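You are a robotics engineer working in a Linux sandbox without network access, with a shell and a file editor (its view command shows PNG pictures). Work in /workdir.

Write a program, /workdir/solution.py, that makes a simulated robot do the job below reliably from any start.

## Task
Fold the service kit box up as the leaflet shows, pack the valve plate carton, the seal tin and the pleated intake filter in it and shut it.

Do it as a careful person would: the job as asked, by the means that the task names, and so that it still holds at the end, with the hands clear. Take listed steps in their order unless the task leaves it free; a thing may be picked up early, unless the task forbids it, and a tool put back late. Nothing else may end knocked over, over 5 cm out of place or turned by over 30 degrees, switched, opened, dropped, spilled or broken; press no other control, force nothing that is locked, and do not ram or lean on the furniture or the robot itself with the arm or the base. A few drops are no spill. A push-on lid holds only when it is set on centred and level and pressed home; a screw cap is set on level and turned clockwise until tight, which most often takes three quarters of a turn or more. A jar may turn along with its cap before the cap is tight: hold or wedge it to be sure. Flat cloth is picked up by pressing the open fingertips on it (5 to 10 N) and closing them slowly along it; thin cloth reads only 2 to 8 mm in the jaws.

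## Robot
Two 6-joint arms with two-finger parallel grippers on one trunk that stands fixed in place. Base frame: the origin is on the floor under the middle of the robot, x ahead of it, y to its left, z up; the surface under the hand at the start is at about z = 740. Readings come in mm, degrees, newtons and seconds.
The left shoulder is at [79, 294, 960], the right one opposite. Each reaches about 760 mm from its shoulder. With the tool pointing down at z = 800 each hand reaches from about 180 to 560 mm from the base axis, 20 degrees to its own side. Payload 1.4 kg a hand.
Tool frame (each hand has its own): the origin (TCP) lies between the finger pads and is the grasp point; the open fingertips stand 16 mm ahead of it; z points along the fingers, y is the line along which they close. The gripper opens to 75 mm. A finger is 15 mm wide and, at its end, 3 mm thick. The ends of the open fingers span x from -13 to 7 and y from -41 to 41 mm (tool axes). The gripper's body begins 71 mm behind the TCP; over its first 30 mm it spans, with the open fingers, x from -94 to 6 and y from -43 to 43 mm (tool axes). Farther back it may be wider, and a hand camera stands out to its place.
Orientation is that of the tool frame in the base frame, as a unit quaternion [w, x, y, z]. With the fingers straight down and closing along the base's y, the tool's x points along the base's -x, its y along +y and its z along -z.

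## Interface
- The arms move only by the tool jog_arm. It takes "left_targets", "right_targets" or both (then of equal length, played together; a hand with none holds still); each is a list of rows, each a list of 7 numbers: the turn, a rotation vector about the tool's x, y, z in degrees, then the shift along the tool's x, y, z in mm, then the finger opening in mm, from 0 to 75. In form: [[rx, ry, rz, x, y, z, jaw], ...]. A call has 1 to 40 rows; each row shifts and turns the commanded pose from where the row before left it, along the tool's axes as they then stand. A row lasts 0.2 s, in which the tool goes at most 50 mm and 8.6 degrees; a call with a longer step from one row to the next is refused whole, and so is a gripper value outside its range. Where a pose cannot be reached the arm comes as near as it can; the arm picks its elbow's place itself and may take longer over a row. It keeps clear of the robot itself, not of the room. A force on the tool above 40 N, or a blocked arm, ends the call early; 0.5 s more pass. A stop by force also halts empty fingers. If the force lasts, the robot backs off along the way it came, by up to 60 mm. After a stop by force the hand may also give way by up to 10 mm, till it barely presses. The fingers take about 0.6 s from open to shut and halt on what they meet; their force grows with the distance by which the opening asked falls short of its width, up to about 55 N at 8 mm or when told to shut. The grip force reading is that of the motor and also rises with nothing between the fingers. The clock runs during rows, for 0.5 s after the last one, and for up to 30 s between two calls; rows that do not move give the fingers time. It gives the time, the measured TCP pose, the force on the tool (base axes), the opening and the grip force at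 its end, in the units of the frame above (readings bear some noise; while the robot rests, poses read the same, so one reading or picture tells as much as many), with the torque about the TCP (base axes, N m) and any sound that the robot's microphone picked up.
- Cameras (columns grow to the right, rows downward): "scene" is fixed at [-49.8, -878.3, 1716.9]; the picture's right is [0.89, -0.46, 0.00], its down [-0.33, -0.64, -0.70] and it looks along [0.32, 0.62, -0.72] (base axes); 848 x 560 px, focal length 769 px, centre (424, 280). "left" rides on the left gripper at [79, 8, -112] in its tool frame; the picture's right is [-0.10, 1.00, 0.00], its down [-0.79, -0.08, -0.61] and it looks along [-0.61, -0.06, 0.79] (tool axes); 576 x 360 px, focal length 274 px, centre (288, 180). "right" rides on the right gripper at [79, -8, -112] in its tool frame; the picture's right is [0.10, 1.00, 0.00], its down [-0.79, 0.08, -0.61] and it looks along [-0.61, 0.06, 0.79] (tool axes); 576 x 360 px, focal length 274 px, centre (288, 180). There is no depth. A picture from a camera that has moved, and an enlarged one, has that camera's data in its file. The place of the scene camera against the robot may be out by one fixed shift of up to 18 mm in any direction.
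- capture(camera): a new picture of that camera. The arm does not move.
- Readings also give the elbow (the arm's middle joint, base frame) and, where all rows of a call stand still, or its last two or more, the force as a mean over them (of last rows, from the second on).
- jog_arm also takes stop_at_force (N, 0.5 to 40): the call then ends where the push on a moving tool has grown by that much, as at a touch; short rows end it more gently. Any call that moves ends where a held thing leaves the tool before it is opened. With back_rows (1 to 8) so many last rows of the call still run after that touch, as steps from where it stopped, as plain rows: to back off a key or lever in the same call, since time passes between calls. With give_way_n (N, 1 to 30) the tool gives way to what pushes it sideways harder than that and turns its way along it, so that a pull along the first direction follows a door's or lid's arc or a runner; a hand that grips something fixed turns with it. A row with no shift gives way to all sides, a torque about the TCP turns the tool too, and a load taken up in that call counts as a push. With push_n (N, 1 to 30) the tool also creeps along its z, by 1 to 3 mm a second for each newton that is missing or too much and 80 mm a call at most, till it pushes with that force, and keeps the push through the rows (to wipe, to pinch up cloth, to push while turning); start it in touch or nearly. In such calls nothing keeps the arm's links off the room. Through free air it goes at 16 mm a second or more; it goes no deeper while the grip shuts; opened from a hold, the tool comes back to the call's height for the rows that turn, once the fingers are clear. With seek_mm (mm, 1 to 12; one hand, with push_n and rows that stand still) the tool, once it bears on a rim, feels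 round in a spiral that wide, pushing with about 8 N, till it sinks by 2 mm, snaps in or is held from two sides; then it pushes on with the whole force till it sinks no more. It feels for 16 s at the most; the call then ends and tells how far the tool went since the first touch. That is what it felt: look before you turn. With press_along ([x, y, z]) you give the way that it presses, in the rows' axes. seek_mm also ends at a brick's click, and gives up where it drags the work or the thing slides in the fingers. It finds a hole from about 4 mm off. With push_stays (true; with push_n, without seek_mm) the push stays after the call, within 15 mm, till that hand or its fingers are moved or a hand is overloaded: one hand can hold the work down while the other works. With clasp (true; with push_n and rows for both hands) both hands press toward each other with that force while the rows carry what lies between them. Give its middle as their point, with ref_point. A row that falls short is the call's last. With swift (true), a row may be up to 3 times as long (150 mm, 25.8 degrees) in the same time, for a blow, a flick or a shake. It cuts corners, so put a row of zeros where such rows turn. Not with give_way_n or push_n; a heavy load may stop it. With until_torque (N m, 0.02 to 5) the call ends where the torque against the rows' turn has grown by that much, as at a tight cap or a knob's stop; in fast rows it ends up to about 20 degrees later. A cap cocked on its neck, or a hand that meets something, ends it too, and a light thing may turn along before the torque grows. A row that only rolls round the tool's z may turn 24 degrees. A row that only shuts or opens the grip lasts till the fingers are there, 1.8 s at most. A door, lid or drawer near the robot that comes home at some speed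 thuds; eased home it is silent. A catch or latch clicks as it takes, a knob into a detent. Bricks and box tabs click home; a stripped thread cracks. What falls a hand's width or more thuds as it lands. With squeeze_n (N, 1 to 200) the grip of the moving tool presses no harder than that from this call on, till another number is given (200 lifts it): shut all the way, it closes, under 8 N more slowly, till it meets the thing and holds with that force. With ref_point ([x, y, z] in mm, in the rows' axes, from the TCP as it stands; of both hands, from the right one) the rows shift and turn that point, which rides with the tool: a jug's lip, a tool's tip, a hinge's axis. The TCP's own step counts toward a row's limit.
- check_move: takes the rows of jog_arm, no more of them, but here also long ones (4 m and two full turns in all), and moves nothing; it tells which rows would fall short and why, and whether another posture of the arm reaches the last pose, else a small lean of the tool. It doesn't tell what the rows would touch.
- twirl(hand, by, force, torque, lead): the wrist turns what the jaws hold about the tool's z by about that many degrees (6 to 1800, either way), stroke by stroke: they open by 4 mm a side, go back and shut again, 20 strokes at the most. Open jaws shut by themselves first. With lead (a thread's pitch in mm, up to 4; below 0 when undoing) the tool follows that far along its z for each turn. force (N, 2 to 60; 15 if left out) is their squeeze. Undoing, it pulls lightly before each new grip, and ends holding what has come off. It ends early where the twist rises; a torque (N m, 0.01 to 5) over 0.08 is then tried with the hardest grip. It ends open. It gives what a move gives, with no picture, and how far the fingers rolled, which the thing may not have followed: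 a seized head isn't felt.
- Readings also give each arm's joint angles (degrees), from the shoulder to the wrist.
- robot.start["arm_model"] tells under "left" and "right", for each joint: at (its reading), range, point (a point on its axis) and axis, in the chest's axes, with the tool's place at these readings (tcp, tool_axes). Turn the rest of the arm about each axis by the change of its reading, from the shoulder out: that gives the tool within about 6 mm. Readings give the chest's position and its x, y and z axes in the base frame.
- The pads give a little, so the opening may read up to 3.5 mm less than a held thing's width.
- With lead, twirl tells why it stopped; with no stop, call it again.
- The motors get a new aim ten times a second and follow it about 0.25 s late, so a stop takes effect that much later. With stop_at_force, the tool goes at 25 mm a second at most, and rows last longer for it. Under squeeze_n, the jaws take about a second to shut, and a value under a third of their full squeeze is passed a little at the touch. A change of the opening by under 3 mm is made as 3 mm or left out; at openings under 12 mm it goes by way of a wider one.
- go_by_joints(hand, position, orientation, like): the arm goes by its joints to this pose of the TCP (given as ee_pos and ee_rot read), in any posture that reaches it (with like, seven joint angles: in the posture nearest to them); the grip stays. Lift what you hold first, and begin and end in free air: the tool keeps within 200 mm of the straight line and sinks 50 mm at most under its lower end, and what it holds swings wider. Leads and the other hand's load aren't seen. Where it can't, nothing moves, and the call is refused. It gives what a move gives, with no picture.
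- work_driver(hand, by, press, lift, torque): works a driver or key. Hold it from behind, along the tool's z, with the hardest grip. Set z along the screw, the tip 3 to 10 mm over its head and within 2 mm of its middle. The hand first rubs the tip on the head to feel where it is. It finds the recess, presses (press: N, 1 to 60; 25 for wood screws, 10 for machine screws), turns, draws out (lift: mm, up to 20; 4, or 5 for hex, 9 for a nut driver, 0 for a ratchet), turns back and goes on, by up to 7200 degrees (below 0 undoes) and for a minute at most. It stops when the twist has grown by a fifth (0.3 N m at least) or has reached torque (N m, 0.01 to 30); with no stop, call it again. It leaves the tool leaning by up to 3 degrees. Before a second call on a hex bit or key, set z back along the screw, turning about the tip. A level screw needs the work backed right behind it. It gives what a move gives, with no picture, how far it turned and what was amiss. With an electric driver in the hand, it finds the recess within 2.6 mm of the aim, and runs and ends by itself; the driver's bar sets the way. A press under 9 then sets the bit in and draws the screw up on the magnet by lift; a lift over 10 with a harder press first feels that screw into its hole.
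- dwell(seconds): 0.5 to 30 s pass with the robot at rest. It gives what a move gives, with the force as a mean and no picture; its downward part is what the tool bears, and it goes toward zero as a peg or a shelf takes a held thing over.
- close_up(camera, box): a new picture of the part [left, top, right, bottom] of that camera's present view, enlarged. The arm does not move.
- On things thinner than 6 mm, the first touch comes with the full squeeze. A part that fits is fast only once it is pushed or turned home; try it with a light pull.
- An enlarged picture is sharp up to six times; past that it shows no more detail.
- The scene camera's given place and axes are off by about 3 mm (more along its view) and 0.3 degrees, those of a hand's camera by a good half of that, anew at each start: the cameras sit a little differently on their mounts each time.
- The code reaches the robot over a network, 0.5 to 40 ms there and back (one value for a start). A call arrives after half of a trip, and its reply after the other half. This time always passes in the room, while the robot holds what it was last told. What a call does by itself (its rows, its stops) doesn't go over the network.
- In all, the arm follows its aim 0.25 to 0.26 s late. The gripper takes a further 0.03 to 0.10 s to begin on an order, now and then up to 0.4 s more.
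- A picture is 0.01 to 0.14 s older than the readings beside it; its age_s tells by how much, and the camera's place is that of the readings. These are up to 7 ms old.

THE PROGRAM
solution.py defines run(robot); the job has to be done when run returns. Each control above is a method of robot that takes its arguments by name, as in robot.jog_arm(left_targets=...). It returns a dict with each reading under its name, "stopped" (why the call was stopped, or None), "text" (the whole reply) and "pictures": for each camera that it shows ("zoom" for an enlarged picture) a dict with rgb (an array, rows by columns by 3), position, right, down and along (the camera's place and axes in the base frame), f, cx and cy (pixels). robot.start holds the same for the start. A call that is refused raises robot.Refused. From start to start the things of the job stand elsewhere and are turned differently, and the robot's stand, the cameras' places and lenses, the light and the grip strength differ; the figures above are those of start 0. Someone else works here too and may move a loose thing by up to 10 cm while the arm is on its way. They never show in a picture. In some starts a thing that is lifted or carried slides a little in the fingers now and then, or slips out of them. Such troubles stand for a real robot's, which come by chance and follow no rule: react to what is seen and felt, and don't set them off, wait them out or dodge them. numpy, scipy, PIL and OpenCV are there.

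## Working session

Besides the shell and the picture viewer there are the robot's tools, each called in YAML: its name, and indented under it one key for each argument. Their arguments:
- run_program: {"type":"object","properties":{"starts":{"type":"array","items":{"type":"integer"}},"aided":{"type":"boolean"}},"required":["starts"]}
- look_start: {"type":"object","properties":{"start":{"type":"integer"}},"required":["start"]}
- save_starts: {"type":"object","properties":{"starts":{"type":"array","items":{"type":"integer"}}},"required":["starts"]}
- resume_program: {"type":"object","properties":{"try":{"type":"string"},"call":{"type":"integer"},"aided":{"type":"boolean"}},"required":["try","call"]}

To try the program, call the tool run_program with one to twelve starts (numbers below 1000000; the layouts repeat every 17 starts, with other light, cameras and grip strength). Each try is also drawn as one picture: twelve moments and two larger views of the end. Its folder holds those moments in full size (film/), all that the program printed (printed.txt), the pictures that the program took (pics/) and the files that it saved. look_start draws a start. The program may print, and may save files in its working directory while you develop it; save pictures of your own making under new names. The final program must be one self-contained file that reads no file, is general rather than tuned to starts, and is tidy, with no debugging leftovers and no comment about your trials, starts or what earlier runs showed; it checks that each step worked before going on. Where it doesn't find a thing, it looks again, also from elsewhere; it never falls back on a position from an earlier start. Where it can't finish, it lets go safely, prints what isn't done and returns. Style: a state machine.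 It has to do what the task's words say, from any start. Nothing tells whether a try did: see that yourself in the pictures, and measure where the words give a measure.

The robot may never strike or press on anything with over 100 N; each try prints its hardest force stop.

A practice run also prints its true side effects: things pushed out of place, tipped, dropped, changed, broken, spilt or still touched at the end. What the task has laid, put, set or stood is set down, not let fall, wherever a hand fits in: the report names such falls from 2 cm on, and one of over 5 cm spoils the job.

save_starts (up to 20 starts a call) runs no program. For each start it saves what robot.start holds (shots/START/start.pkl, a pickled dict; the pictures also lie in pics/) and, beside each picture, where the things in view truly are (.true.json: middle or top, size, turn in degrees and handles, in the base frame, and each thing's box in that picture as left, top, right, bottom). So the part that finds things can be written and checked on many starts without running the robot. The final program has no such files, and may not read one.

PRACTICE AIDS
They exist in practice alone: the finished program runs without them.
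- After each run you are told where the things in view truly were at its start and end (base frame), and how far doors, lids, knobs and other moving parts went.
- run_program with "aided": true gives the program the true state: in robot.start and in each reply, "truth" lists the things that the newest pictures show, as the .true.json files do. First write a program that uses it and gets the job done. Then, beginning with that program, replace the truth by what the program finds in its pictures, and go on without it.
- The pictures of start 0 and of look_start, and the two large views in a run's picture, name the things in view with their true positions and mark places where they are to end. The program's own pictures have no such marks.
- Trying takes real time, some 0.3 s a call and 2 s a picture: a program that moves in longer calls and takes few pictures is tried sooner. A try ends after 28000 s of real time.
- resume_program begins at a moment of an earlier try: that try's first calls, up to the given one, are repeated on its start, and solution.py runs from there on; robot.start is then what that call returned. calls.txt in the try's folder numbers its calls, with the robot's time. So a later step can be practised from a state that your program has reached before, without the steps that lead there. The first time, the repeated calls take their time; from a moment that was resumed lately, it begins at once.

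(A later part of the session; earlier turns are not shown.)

```bash
cd /workdir; cat solution.py; wc -l dev/*.py
```

```text
import sys; sys.path.insert(0,'/workdir/dev')
from dbg import *
def run(robot): develop(robot,main,'053',242)
def main(j,g):
    VERB[0]=True; g.sd.update({'bear+':3,'bear-':3})
    for name,al in (('wing+',200),('wing-',200),('flap',0)): retry(j,'right',j.pry,name,al)
    j.fold('right','wing+',212,(0,165),lean=22); j.fold('right','wing-',212,None,lean=22); j.fold('right','flap',0,None,lean=0)
    g.zoom([0,120,20],160)
  112 dev/card.py
  151 dev/core.py
   66 dev/dbg.py
   42 dev/dry.py
    8 dev/jl.py
  137 dev/job.py
    9 dev/lg.py
  107 dev/lib.py
   29 dev/off.py
  140 dev/rig.py
    8 dev/t1.py
   14 dev/t2.py
   15 dev/t3.py
   18 dev/t4.py
  856 total
```

```bash
cd /workdir; cat dev/job.py
```

```text
from rig import *
def about(p,turn): R=rv(turn); return pose(R,p-R@np.array(p,float))
def rad(a): return math.radians(a)
class Job:
    def __init__(s,rig): s.rig=rig; s.near=1; s.front,s.rear='left','right'
    def check(s,ok,why):
        if not ok: raise Trouble(why)
    def other(s,h): return H[1-H.index(h)]
    def orient(s):
        s.near=1 if math.cos(rad(s.rig.x[26]))<0 else -1; s.front,s.rear=H[::s.near]
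    def way(s,p,lean=(0,0),cam=None,force=(0,0,0),jaw=None,finger=None,gap=None):
        """A way point in the box's frame. lean: degrees that the hand's top leans to +x and +y; cam: where its camera's side faces; finger: the one on that side."""
        B=s.rig.box(); R=B[:3,:3]; cam=(s.near,0) if cam is None else cam
        z=-unit([math.tan(rad(lean[0])),math.tan(rad(lean[1])),1]); y=unit(np.cross(z,[*cam,0])); A=np.column_stack([np.cross(y,z),y,z])
        pt=TIP if finger is None or not np.any(finger) else np.array([0,np.sign(y[:2]@finger)*(jaw if gap is None else gap)/2,16])
        return Way(at(R@A,ap(B,p),pt),R@np.array(force,float),jaw,pt)
    def go(s,h,ways,**kw): s.rig.move({h:ways},**kw)
    def rise(s,h,z=110,jaw=None):
        T=s.rig.arm[h].aim(); up=max(0,TABLE+z-ap(T,TIP)[2]); return Way(shift(T,[0,0,up]),jaw=jaw)
    def fly(s,h,way,z=90,rest=2):
        """Up, across by the joints and down to way."""
        s.go(h,s.rise(h,z),speed=35); over=copy.copy(way); over.T=shift(way.T,[0,0,max(0,TABLE+z-ap(way.T,TIP)[2])])
        s.go(h,[over,way],speed=40,turn=8,joints=True,rest=rest)
    def park(s,h,jaw=75):
        side=1 if h=='left' else -1; s.fly(h,Way(at(axes([0,0,-1],[-1,0,0]),[300,side*400,TABLE+200]),jaw=jaw),rest=0)
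    def hold(s,h,p,lean=28,force=20,look=True):
        side=1 if h==s.rear else -1; W=lambda z,**k:s.way([*p,z],(0,side*lean),**k)
        s.fly(h,W(75,jaw=75 if look else 0))
        if look: s.rig.see(h)
        s.go(h,[W(75,jaw=0)]*2+[W(14)],speed=20,rest=1); s.go(h,[W(3),W(3,force=(0,0,-6))],speed=4,rest=1); s.go(h,W(3,force=(0,-side*force*lean/140,-force)))
    def unhold(s,h):
        a=s.rig.arm[h]; s.go(h,[Way(a.aim()),s.rise(h,80)],speed=30)
    def crease(s,name,along):
        """Point on a flat panel's crease, its outward direction and the panel's width."""
        sg=1 if name[-1]=='+' else -1
        if name[:4]=='side': return np.array([sg*86.5,along]),np.array([sg,0.]),48.5
        if name[:4]=='wing': return np.array([sg*82,along]),np.array([sg,0.]),40.3
        if name=='flap': return np.array([along,252.4]),np.array([0,1.]),41.8
        return np.array([along,-123.]),np.array([0,-1.]),49.
    def station(s,h,name,along,lean):
        o,n,L=s.crease(name,along); side=1 if h==s.rear else -1
        cam,base=((0,side),np.array([0,side*lean])) if n[0] else ((s.near,0),np.array([s.near*lean,0]))
        def W(r,z,tilt=0,finger=1,push=(0,0),**kw): return s.way([*(o+r*n),z],base+tilt*n,cam,[*(push[0]*n),push[1]],finger=finger*n,**kw)
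        return W,L
    def pry(s,h,name,along,down=22,dip=1.5):
        """Pinch between the panel's edge and the card behind its crease, and tip the edge up off the mat. The jaws close by steps, so the inner finger's friction keeps up the pinch."""
        g=s.rig; W,L=s.station(h,name,along,0); gap=75.; r=L+6-gap; o=''
        s.fly(h,W(r,25,4,-1,jaw=gap),z=75); g.see(h); s.go(h,W(r,9,4,-1,jaw=gap),rest=2); g.settle(h)
        s.go(h,[W(r,3,4,-1,jaw=gap),W(r,3,4,-1,(0,-6),jaw=gap)],speed=3,rest=1); s.go(h,[W(r,3,2.3+dip,-1,(0,-f),jaw=gap) for f in (10,14,18,down)])
        best=0; steps=[(0,gap-7),(0,min(gap-11,L+18))]+[(a,L+d) for a,d in ((4,15.5),(10,12.4),(15,9.3),(20,6.2),(25,3.1),(30,3.1))]
        for a,gap in steps:
            r=L-gap-1.5; e=np.array([L*math.cos(rad(a))-r,L*math.sin(rad(a))-3])
            s.go(h,W(r,3,-math.degrees(math.atan2(e[1],e[0]))+dip*(a==0),-1,(-2,-down),jaw=gap)); pinch=g.last[h+'_finger_force']; o+=f" |{g.gap(h):.0f}/{pinch:.0f}/{g.tang()[name]:.0f}"
            if pinch>5: best=a
            elif a: break
        if best==30: g.call('dwell',seconds=1)
        g.show(o,h); g.sd[name]=6; g.loosen(1.5,.7)
        s.go(h,[W(r,3,-15,-1,(0,-3),jaw=gap+14),W(r-5,25,-6,-1,jaw=75)]); g.ang[name]=max(g.ang.get(name,0),.6*(best-10)); s.check(best>=20,'slipped')
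    def fold(s,h,name,along,hold,lean=15,start=8,wait=5):
        """Lead the raised edge up with one finger pad and press the panel over to its stop."""
        g=s.rig; W,L=s.station(h,name,along,lean); V=lambda r,z,push=(0,0),tilt=2:W(r,z,tilt,1,push,jaw=75); edge=L*math.cos(rad(start))
        s.fly(h,V(edge+10,20),z=65,rest=1)
        if hold: s.hold(s.other(h),hold)
        g.see(h); s.go(h,V(edge+8,4),rest=2); g.settle(h); g.show('by',h)
        k=L/48.5; ways=[V(edge,4),V(edge,4,(-5,0))]+[V(L*math.cos(rad(a)),z*k,(-5,1)) for a,z in ((17,9),(30,18),(45,25),(60,30),(90,33))]
        s.go(h,ways+[V(-12*k,31*k,(-5,-1)),V(-24*k,26*k,(-5,-3))],speed=6,rest=2); g.show('over',h)
        g.call('dwell',seconds=wait); g.ang[name]=79; g.sd[name]=3; s.go(h,[V(0,30*k,(-2,0)),V(22,30*k),V(22,75)],speed=15); g.show('done',h)
    def drag(s,h,name,goal):
        """Take the blank by a standing side and set it down at goal (x, y, yaw)."""
        g=s.rig; W,L=s.station(h,name,35,15)
        s.fly(h,W(5,75,5,0,jaw=50)); g.see(h,free={name:5}); s.go(h,W(4,27,5,0,jaw=50),rest=1)
        g.grip(h,0,30); g.show('grip',h)
        s.check(0.5<g.gap(h)<8,'no wall')
        g.x[24:]=[*goal[:2],g.x[26]+(goal[2]-g.x[26]+180)%360-180]; g.loosen(6,3)
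        a=g.arm[h]; s.go(h,[Way(shift(a.aim(),[0,0,4])),W(4,31,5,0),W(4,27,5,0)],speed=15,turn=4,rest=2); g.show('there',h)
        s.go(h,[W(4,27,5,0,jaw=50)]*3+[W(5,80,5,0,jaw=75)],squeeze_n=200); g.see(h,free={name:5}); g.show('left',h)
    def ear(s,h,end,sg,wait=4):
        """Take a standing ear from above and turn it in about its crease."""
        g=s.rig; name=('bear' if end>0 else 'fear')+'+-'[sg<0]; flip=-1 if sg==s.near else 1; first=0
        def W(a,z=29,jaw=0,side=88):
            F=lambda a:frames({'side'+name[-1]:side,name:a})[name]
            cam=flip*end*F(max(a,first))[:2,1]
            return s.way([*ap(F(a),[sg*(85+z),end*(104+4*flip),1.5])[:2],z],cam*(12 if flip<0 else 0),cam,jaw=jaw)
        while first<40 and not g.easy(h,W(0).T): first+=5
        s.fly(h,W(0,65,44,82),z=75); g.see(h,free={'side'+name[-1]:4}); s.go(h,W(0,jaw=44,side=82),speed=15,rest=1)
        s.go(h,W(first/2,jaw=25,side=84)); g.grip(h,0,25); s.check(0.5<g.gap(h)<9,'no ear')
        s.go(h,[W(a) for a in np.linspace(first,138,9)],turn=8,rest=2); g.show(f'over {first}',h)
        g.call('dwell',seconds=wait); g.ang[name]=78; s.go(h,[W(a) for a in (120,100,82)]+[W(82,jaw=30,side=83)]*3+[W(82,70,30,83)],turn=8,speed=20,squeeze_n=200); g.show('done',h)
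    def rock(s,h,sg,angle=38,wait=3):
        """Take a front ear, seat it on the base and tip the box up, so that the table bends the front wall's crease."""
        g=s.rig
        def W(seat,a=0,z=0,jaw=0,push=0):
            w=s.way([sg*47,-71,34+z],jaw=jaw,force=(0,0,-push)); B=g.box()
            w.T=B@about([0,-71.6,0],[a,0,0])@about([sg*86.5,0,1.5],[0,-sg*seat,0])@about([sg*88,-68,0],[0,0,-sg*seat*.3])@inv(B)@w.T; return w
        s.fly(h,W(0,0,40,40),z=75); g.see(h); s.go(h,W(0,0,0,40),speed=15,rest=1); g.grip(h,0,30); g.show('grip',h); s.check(0.5<g.gap(h)<9,'no ear')
        s.go(h,[W(14),W(14,push=8)],turn=4,rest=1); g.show('seat',h)
        for a in (10,20,30,angle): s.go(h,W(14,a,push=8),speed=15,turn=3); g.show('up',h)
        g.zoom([0,0,60],200)
        g.call('dwell',seconds=wait); g.ang['front']=.6*(angle-12)
        s.go(h,[W(14,a,push=8) for a in np.linspace(angle,0,6)[1:]]+[W(14),W(4)],speed=20,turn=5,rest=1); g.show('down',h)
        s.go(h,[W(4,jaw=40)]*3+[W(4,0,50,40)],squeeze_n=200); g.loosen(4,2); s.check(g.see(h,free={'front':6}),'lost'); g.show('left',h)
    def curl(s,h):
        """With the front wall held flat, bend the crease at its top."""
        g=s.rig; o=s.other(h); W=lambda y,z,force=(0,0),lean=34:s.way([-10,y,z],(0,-lean),None,[0,*force],0)
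        s.fly(h,W(-200,40),z=80,rest=1); g.see(h,free={'front':5}); s.go(h,[W(-185,10),W(-162,10)],speed=12,rest=2); g.show('by',h)
        s.hold(o,(19,-99),28,16)
        s.go(h,[W(-154,14,(2,1)),W(-144,24,(4,2)),W(-132,33,(5,1))],speed=5); g.show('bent',h)
        for y,z in ((-120,37),(-110,35),(-104,32)): g.track(h,W(y,z,lean=38),9); g.show('bent',h)
        g.zoom([0,-90,40],110); g.call('dwell',seconds=3)
        s.go(h,[W(-140,34),W(-165,25)],speed=15); g.show('back',h); s.unhold(o); g.ang.update(front=12,top=60,inner=3); g.show('free',h)
    def span(s,outer,inner,lead,force=(0,0)):
        """The open hand with its two fingertips at these (y, z); the load is on the leading one (-1 outer, 1 inner)."""
        d=np.subtract(inner,outer); return s.way([8,*(inner if lead>0 else outer)],(0,-math.degrees(math.atan2(d[1],d[0]))),None,[0,*force],min(75,np.linalg.norm(d)),(0,lead))
    def roll(s,h):
        """Raise the front wall with the outer finger, turn the inner wall down with the other and squeeze it home."""
        g=s.rig; s.hold(s.other(h),(25,14),24,look=False)
        W=lambda y,z,force=(0,0),lean=30:s.way([8,y,z],(0,-lean),None,[0,*force],75,(0,-1))
        s.go(h,[s.rise(h,85),W(-140,70)],speed=25); g.see(h,free={'front':5,'top':10}); s.go(h,W(-134,4),speed=15,rest=2); g.settle(h); g.show('by',h)
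        s.go(h,[W(-121,4),W(-119,5,(2,1)),W(-115,12,(3,2)),W(-107,22,(3,2))],speed=5); g.show('up',h)
        for y,z,lean in ((-96,30,32),(-86,35,36),(-80,37,42)): g.track(h,W(y,z,lean=lean)); g.show('up',h)
        g.track(h,W(-77,38,lean=45),tries=3); g.show('upright',h); g.zoom([0,-70,40],90)
        s.go(h,[s.span(o,i,1,f) for o,i,f in (((-79,38),(-33,80),(5,0)),((-79,38),(-33,64),(3,-2)),((-77,36),(-31,50),(2,-6)),((-76,30),(-33,35),(1,-7)),((-75,24),(-42,24),(0,-5)))],speed=5); g.show('rolled',h)
        W=lambda z,y,**k:s.way([8,y,z],**k)
        s.go(h,[W(22,-60,jaw=27,force=(0,0,-4)),W(6,-60,jaw=27,force=(0,0,-7))],speed=4,rest=1); g.show('down',h)
        s.go(h,W(6,-62)); g.grip(h,0,30); g.grip(h,0,200); s.go(h,W(7,-68),rest=2); g.show('pinch',h); locked=g.gap(h)<12
        g.grip(h,36); s.go(h,s.rise(h,90)); s.check(locked,'the tabs are not in their slots'); g.ang.update({'front':90,'top':90,'inner':90,'side+':89,'side-':89,'fear+':90,'fear-':90})
    def seat(s,h):
        """Press the double wall's top, so that the tabs sink fully into their slots."""
        W=lambda z,**k:s.way([0,-66,z],cam=(0,-1 if h==s.front else 1),**k)
        s.fly(h,W(70,jaw=0),z=80,rest=0); s.go(h,[W(58),W(51),W(51,force=(0,0,-14))],speed=5,rest=2); s.rig.show('seat',h); s.go(h,[W(51),W(85)])
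    def shove(s,h,goal):
        """Take the box by its double wall and set it down at goal (x, y, yaw)."""
        g=s.rig; W=lambda z,**k:s.way([0,-68,z],**k)
        s.fly(h,W(75,jaw=50),z=80); g.see(h); s.go(h,W(25,jaw=50),speed=15,rest=1); g.grip(h,0,30); s.check(6<g.gap(h)<13,'no wall')
        g.x[24:]=[*goal[:2],g.x[26]+(goal[2]-g.x[26]+180)%360-180]; g.loosen(5,2)
        s.go(h,[Way(shift(g.arm[h].aim(),[0,0,3])),W(28),W(25)],speed=15,turn=4,rest=2)
        s.go(h,[W(25,jaw=50)]*3+[W(80,jaw=75)],squeeze_n=200); g.see(h); g.show('left',h)
```

```bash
cd /workdir; cat dev/rig.py
```

```text
from card import *
class Trouble(Exception):
    """A step did not go as planned."""
SERVO=np.array([80,80,80,10,10,10.])
TIP=np.array([0,0,16.]); TABLE=740.; SAG=.6
class Way:
    def __init__(s,T,force=(0,0,0),jaw=None,pt=TIP): s.T=T; s.force=np.array(force,float); s.jaw=jaw; s.pt=np.array(pt,float)
class Arm:
    def __init__(s,start,h):
        s.kin=Kin(start,h); s.cmd=reading(start,h); s.q=s.kin.ik(s.cmd)[0]; s.sent=s.q.copy(); s.want=s.q.copy(); s.q_seen=s.q.copy()
        s.mount=inv(s.cmd)@campose(start['pictures'][h]) if h in start['pictures'] else None
        s.jaw=75.; s.force=np.zeros(3); s.pt=TIP; s.sense=np.zeros(6); s.off=np.zeros(6); s.longer=3.
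        s.band=np.array([[.25,1.3,.3,.4,.55,.6],[.25,1.2,1.1,.4,.55,.6]])
    def fk(s,q): return s.kin.fk(q+s.off)@pose(np.eye(3),[0,0,s.longer])
    def halt(s,r,h): s.cmd=reading(r,h); s.sent=s.q.copy(); s.want=s.q.copy(); s.force=np.zeros(3)
    def now(s): return s.fk(s.q)
    def aim(s): return s.fk(s.want)
    def ik(s,T,seed=None):
        q,err=s.kin.ik(T@pose(np.eye(3),[0,0,-s.longer]),(s.want if seed is None else seed)+s.off,slack=s.off)
        return q-s.off,err
    def order(s,q,force,pt):
        """Joint aims that bring the soft joints to q against their friction and a push."""
        s.sense=np.clip(s.sense+(q-s.want)*5,-1,1); s.want=q
        T,J,_=s.kin.fk(q+s.off,True); load=np.degrees((J[:3].T@force+J[3:].T@np.cross(T[:3,:3]@pt,force))/1000/SERVO)
        return np.clip(q+load+s.sense*s.band.mean(0)+(s.band[0]-s.band[1])/2,s.kin.lim[:,0]+.5,s.kin.lim[:,1]-.5)
class Rig:
    WANDER=np.array([.25,.3,.4,.6,.3,.6])
    def __init__(s,robot):
        s.robot=robot; s.last=robot.start; s.arm={h:Arm(robot.start,h) for h in H}; s.heard=''
        s.x=np.zeros(27); s.P=np.diag(np.r_[np.tile(np.r_[[1.5,2.5,3,3.5,2,4],s.WANDER],2),100,100,30]**2); s.ang={}; s.sd={}
    def call(s,name,**kw):
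        r=getattr(s.robot,name)(**kw)
        if 'left_ee_pos' in r:
            s.last=r
            for h,a in s.arm.items(): a.q=a.kin.ik(reading(r,h),np.array(r[h+'_joint angles'])[IDX])[0]
        s.heard+=' '.join(re.findall(r'click\w*|thud\w*',r['text']))
        return r
    def box(s,x=None):
        x=s.x if x is None else x; return pose(rv([0,0,x[26]]),[x[24],x[25],TABLE])
    def loosen(s,mm,deg): s.P[24:,24:]+=np.diag([mm**2,mm**2,deg**2])
    def gap(s,h): return s.last[h+'_finger_gap']
    def move(s,plan,speed=25,turn=6,rest=0,joints=False,**kw):
        plan={h:(p if isinstance(p,list) else [p]) for h,p in plan.items()}
        cur={h:Way(s.arm[h].aim(),s.arm[h].force,s.arm[h].jaw,s.arm[h].pt) for h in plan}; q={h:s.arm[h].want for h in plan}; path=[]
        for i in range(max(map(len,plan.values()))):
            nxt={h:copy.copy(p[min(i,len(p)-1)]) for h,p in plan.items()}; q0=dict(q); n=1
            for h,w in nxt.items():
                c=cur[h]; w.jaw=c.jaw if w.jaw is None else w.jaw
                n=max(n,np.linalg.norm(w.T[:3,3]-c.T[:3,3])/speed,np.linalg.norm(tov(c.T[:3,:3].T@w.T[:3,:3]))/turn,np.linalg.norm(w.force-c.force)/5)
            if joints:
                end={h:s.reach(h,w.T,None) for h,w in nxt.items()}; n=max(n,*[abs(end[h]-q0[h]).max()/turn/1.3 for h in nxt])
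            n=math.ceil(n-1e-6)
            for t in np.arange(1,n+1)/n:
                row={}
                for h,w in nxt.items():
                    c=cur[h]; q[h]=q0[h]+t*(end[h]-q0[h]) if joints else s.reach(h,lerp(c.T,w.T,t),q[h])
                    row[h]=(q[h],c.force+t*(w.force-c.force),w.pt,w.jaw if min(w.jaw,c.jaw)==0 else c.jaw+t*(w.jaw-c.jaw))
                path.append(row)
            cur=nxt
        steps=[{h:(s.arm[h].order(*r[:3]),r[3]) for h,r in row.items()} for row in path]
        for h,w in cur.items(): s.arm[h].force,s.arm[h].pt=w.force,w.pt
        return s.play(steps+steps[-1:]*rest,rest>1,**kw)
    def grip(s,h,jaw,squeeze=200):
        s.arm[h].jaw=jaw; r=s.call('jog_arm',**{h+'_targets':[[0]*6+[float(jaw)]]},squeeze_n=squeeze)
        if r['stopped']: s.arm[h].halt(r,h); raise Trouble(r['stopped'])
    def reach(s,h,T,seed):
        a=s.arm[h]
        if seed is None:
            d=T[:3,3]-a.kin.P[0]; az=np.degrees(np.arctan2(d[1],d[0])); seed=np.array([az,35,75,60,90,0.])
        q,err=a.ik(T,seed)
        if err>8: raise Trouble(f'the {h} hand cannot reach {T[:3,3].round()}')
        return q
    def easy(s,h,T):
        """Whether the arm reaches T with something to spare at every joint."""
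        try: q=s.reach(h,T,None)
        except Trouble: return False
        lim=s.arm[h].kin.lim; return min((q-lim[:,0]).min(),(lim[:,1]-q).min())>3 and q[2]>28
    def play(s,steps,learn=False,**kw):
        before={h:s.arm[h].q.copy() for h in steps[0]}; prev={h:s.arm[h].cmd for h in before}; rows=[]
        for step in steps:
            T={h:s.arm[h].kin.fk(step[h][0]) for h in before}
            n=max(1,*[math.ceil(max(np.linalg.norm(T[h][:3,3]-prev[h][:3,3])/49,np.linalg.norm(tov(prev[h][:3,:3].T@T[h][:3,:3]))/8.5)) for h in T])
            rows+=[{h:(lerp(prev[h],T[h],(j+1)/n),step[h][1]) for h in T} for j in range(n)]; prev=T
        for i in range(0,len(rows),40):
            part=rows[i:i+40]; targets={}
            for h in before:
                chain=[s.arm[h].cmd]+[row[h][0] for row in part]; deltas=[inv(A)@B for A,B in zip(chain,chain[1:])]
                targets[h+'_targets']=[[*map(float,tov(D[:3,:3])),*map(float,D[:3,3]),float(np.clip(row[h][1],0,75))] for D,row in zip(deltas,part)]
            r=s.call('jog_arm',**targets,**kw)
            short=re.findall(r'(left|right) hand out of reach.*?row (\d+)',r['text'])
            done=part[min(int(n) for _,n in short)-1 if short else -1]
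            for h in before:
                a=s.arm[h]; a.cmd,a.jaw=done[h]; a.sent=a.kin.ik(a.cmd,a.q)[0]
                if r['stopped'] or short: a.want=a.q.copy(); a.force=np.zeros(3)
                if r['stopped'] or h in dict(short): a.cmd=reading(r,h); a.sent=a.q.copy()
            if r['stopped'] or short: raise Trouble(r['stopped'] or re.search(r'.*out of reach.*',r['text'])[0])
        for h in before:
            a=s.arm[h]; lag,went=a.sent-a.q,a.q-before[h]
            for j in range(6):
                if learn and not a.force.any() and abs(went[j])>.3 and went[j]*a.sense[j]>.99*abs(went[j]) and abs(lag[j])<(2.2 if j in(1,2) else 1.2):
                    side=int(went[j]<0); a.band[side,j]+=.4*(lag[j]*np.sign(went[j])-a.band[side,j])
    def settle(s,h,tol=1.5,tries=3):
        a=s.arm[h]
        for _ in range(tries):
            if np.linalg.norm(ap(a.now(),a.pt)-ap(a.aim(),a.pt))<tol: return
            e=a.want-a.q; sg=np.sign(e); band=np.where(e>0,a.band[0],a.band[1]); big=abs(e)>np.array([.08,.08,.08,.15,.15,.4])
            q=np.where((a.sent-a.q)*sg>band-.2,a.sent+np.clip(e,-1,1),a.want+sg*band); a.sense=np.where(big,sg,a.sense)
            s.play([{h:(np.where(big,q,a.sent),a.jaw)}]*2,True)
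    def miss(s,h):
        """How far the working point is from its aim; the readings run ahead of a loaded fingertip."""
        a=s.arm[h]; return ap(a.aim(),a.pt)-ap(a.now(),a.pt)+SAG*a.force
    def track(s,h,way,limit=12,tries=1,tol=2,speed=6):
        """Go to way under an unknown load: what the point fell short by is added to the push."""
        a=s.arm[h]
        for i in range(tries):
            T,J,_=a.kin.fk(a.want+a.off,True); J=J[:3]+np.cross(J[3:].T,T[:3,:3]@a.pt).T; e=s.miss(h)
            if i and np.linalg.norm(e)<tol: return
            force=a.force+.7*np.linalg.solve(J/SERVO@J.T/1000,e)+(0 if i else way.force)
            s.move({h:Way(way.T,force*min(1,limit/(np.linalg.norm(force)+1e-6)),way.jaw,way.pt)},speed=speed,turn=5)
    def picture(s,cam): return s.call('capture',camera=cam)['pictures'][cam]
    def see(s,h,c=None,free=None):
        free={**s.sd,**(free or {})}; c=s.picture(h) if c is None else c; a=s.arm[h]; o=12*H.index(h); q=a.kin.ik(campose(c)@inv(a.mount),a.q)[0]
        rho=np.exp(-abs(q-a.q_seen)/25-np.linalg.norm(q-a.q_seen)/60); a.q_seen=q; e=slice(o+6,o+12)
        s.x[e]*=rho; s.P[e]*=rho[:,None]; s.P[:,e]*=rho; s.P[e,e]+=np.diag((1-rho**2)*s.WANDER**2)
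        view=lambda x:inv(a.kin.fk(q+x[o:o+6]+x[e])@a.mount)@s.box(x)
        def slope(x): Mi=inv(view(x)); return np.array([nudge_of(view(x+.01*d)@Mi)/.01 for d in np.eye(27)]).T
        G=slope(s.x); S=G@s.P@G.T+np.diag([.05]*3+[.3]*3)**2; M0=view(s.x)
        sd=c['f']*np.sqrt(np.radians(1)**2*(S[0,0]+S[1,1])+(S[3,3]+S[4,4])/200**2)
        M,an,n,err,cov=fit(c,M0,s.ang,free,S,[k for k in (30,18,10) if k<3*sd or k==10]+[6,4,3])
        ok=n>=30 and err<.6
        if ok:
            x=s.x.copy(); Rm=np.linalg.inv(np.linalg.inv(cov[:6,:6])-.999*np.linalg.inv(S)); z=nudge_of(M@inv(M0)); z=z+Rm@np.linalg.solve(S,z)
            for it in range(3):
                G=slope(x); K=s.P@G.T@np.linalg.inv(G@s.P@G.T+Rm+np.diag([.05]*3+[.3]*3)**2)
                x=s.x+K@(z-nudge_of(view(x)@inv(M0))+G@(x-s.x))
            s.x=x; s.P=s.P-K@G@s.P; s.P=(s.P+s.P.T)/2; s.ang.update(an)
            s.sd.update({n:min(free[n],max(1.5,2*cov[6+i,6+i]**.5)) for i,n in enumerate(free)})
        for k,g in enumerate(H): s.arm[g].off=s.x[12*k:12*k+6]+s.x[12*k+6:12*k+12]
        s.fitted=(h,n,round(err,2),nudge_of(M@inv(M0)),{k:round(an[k]) for k in free or {}})
        return ok
```

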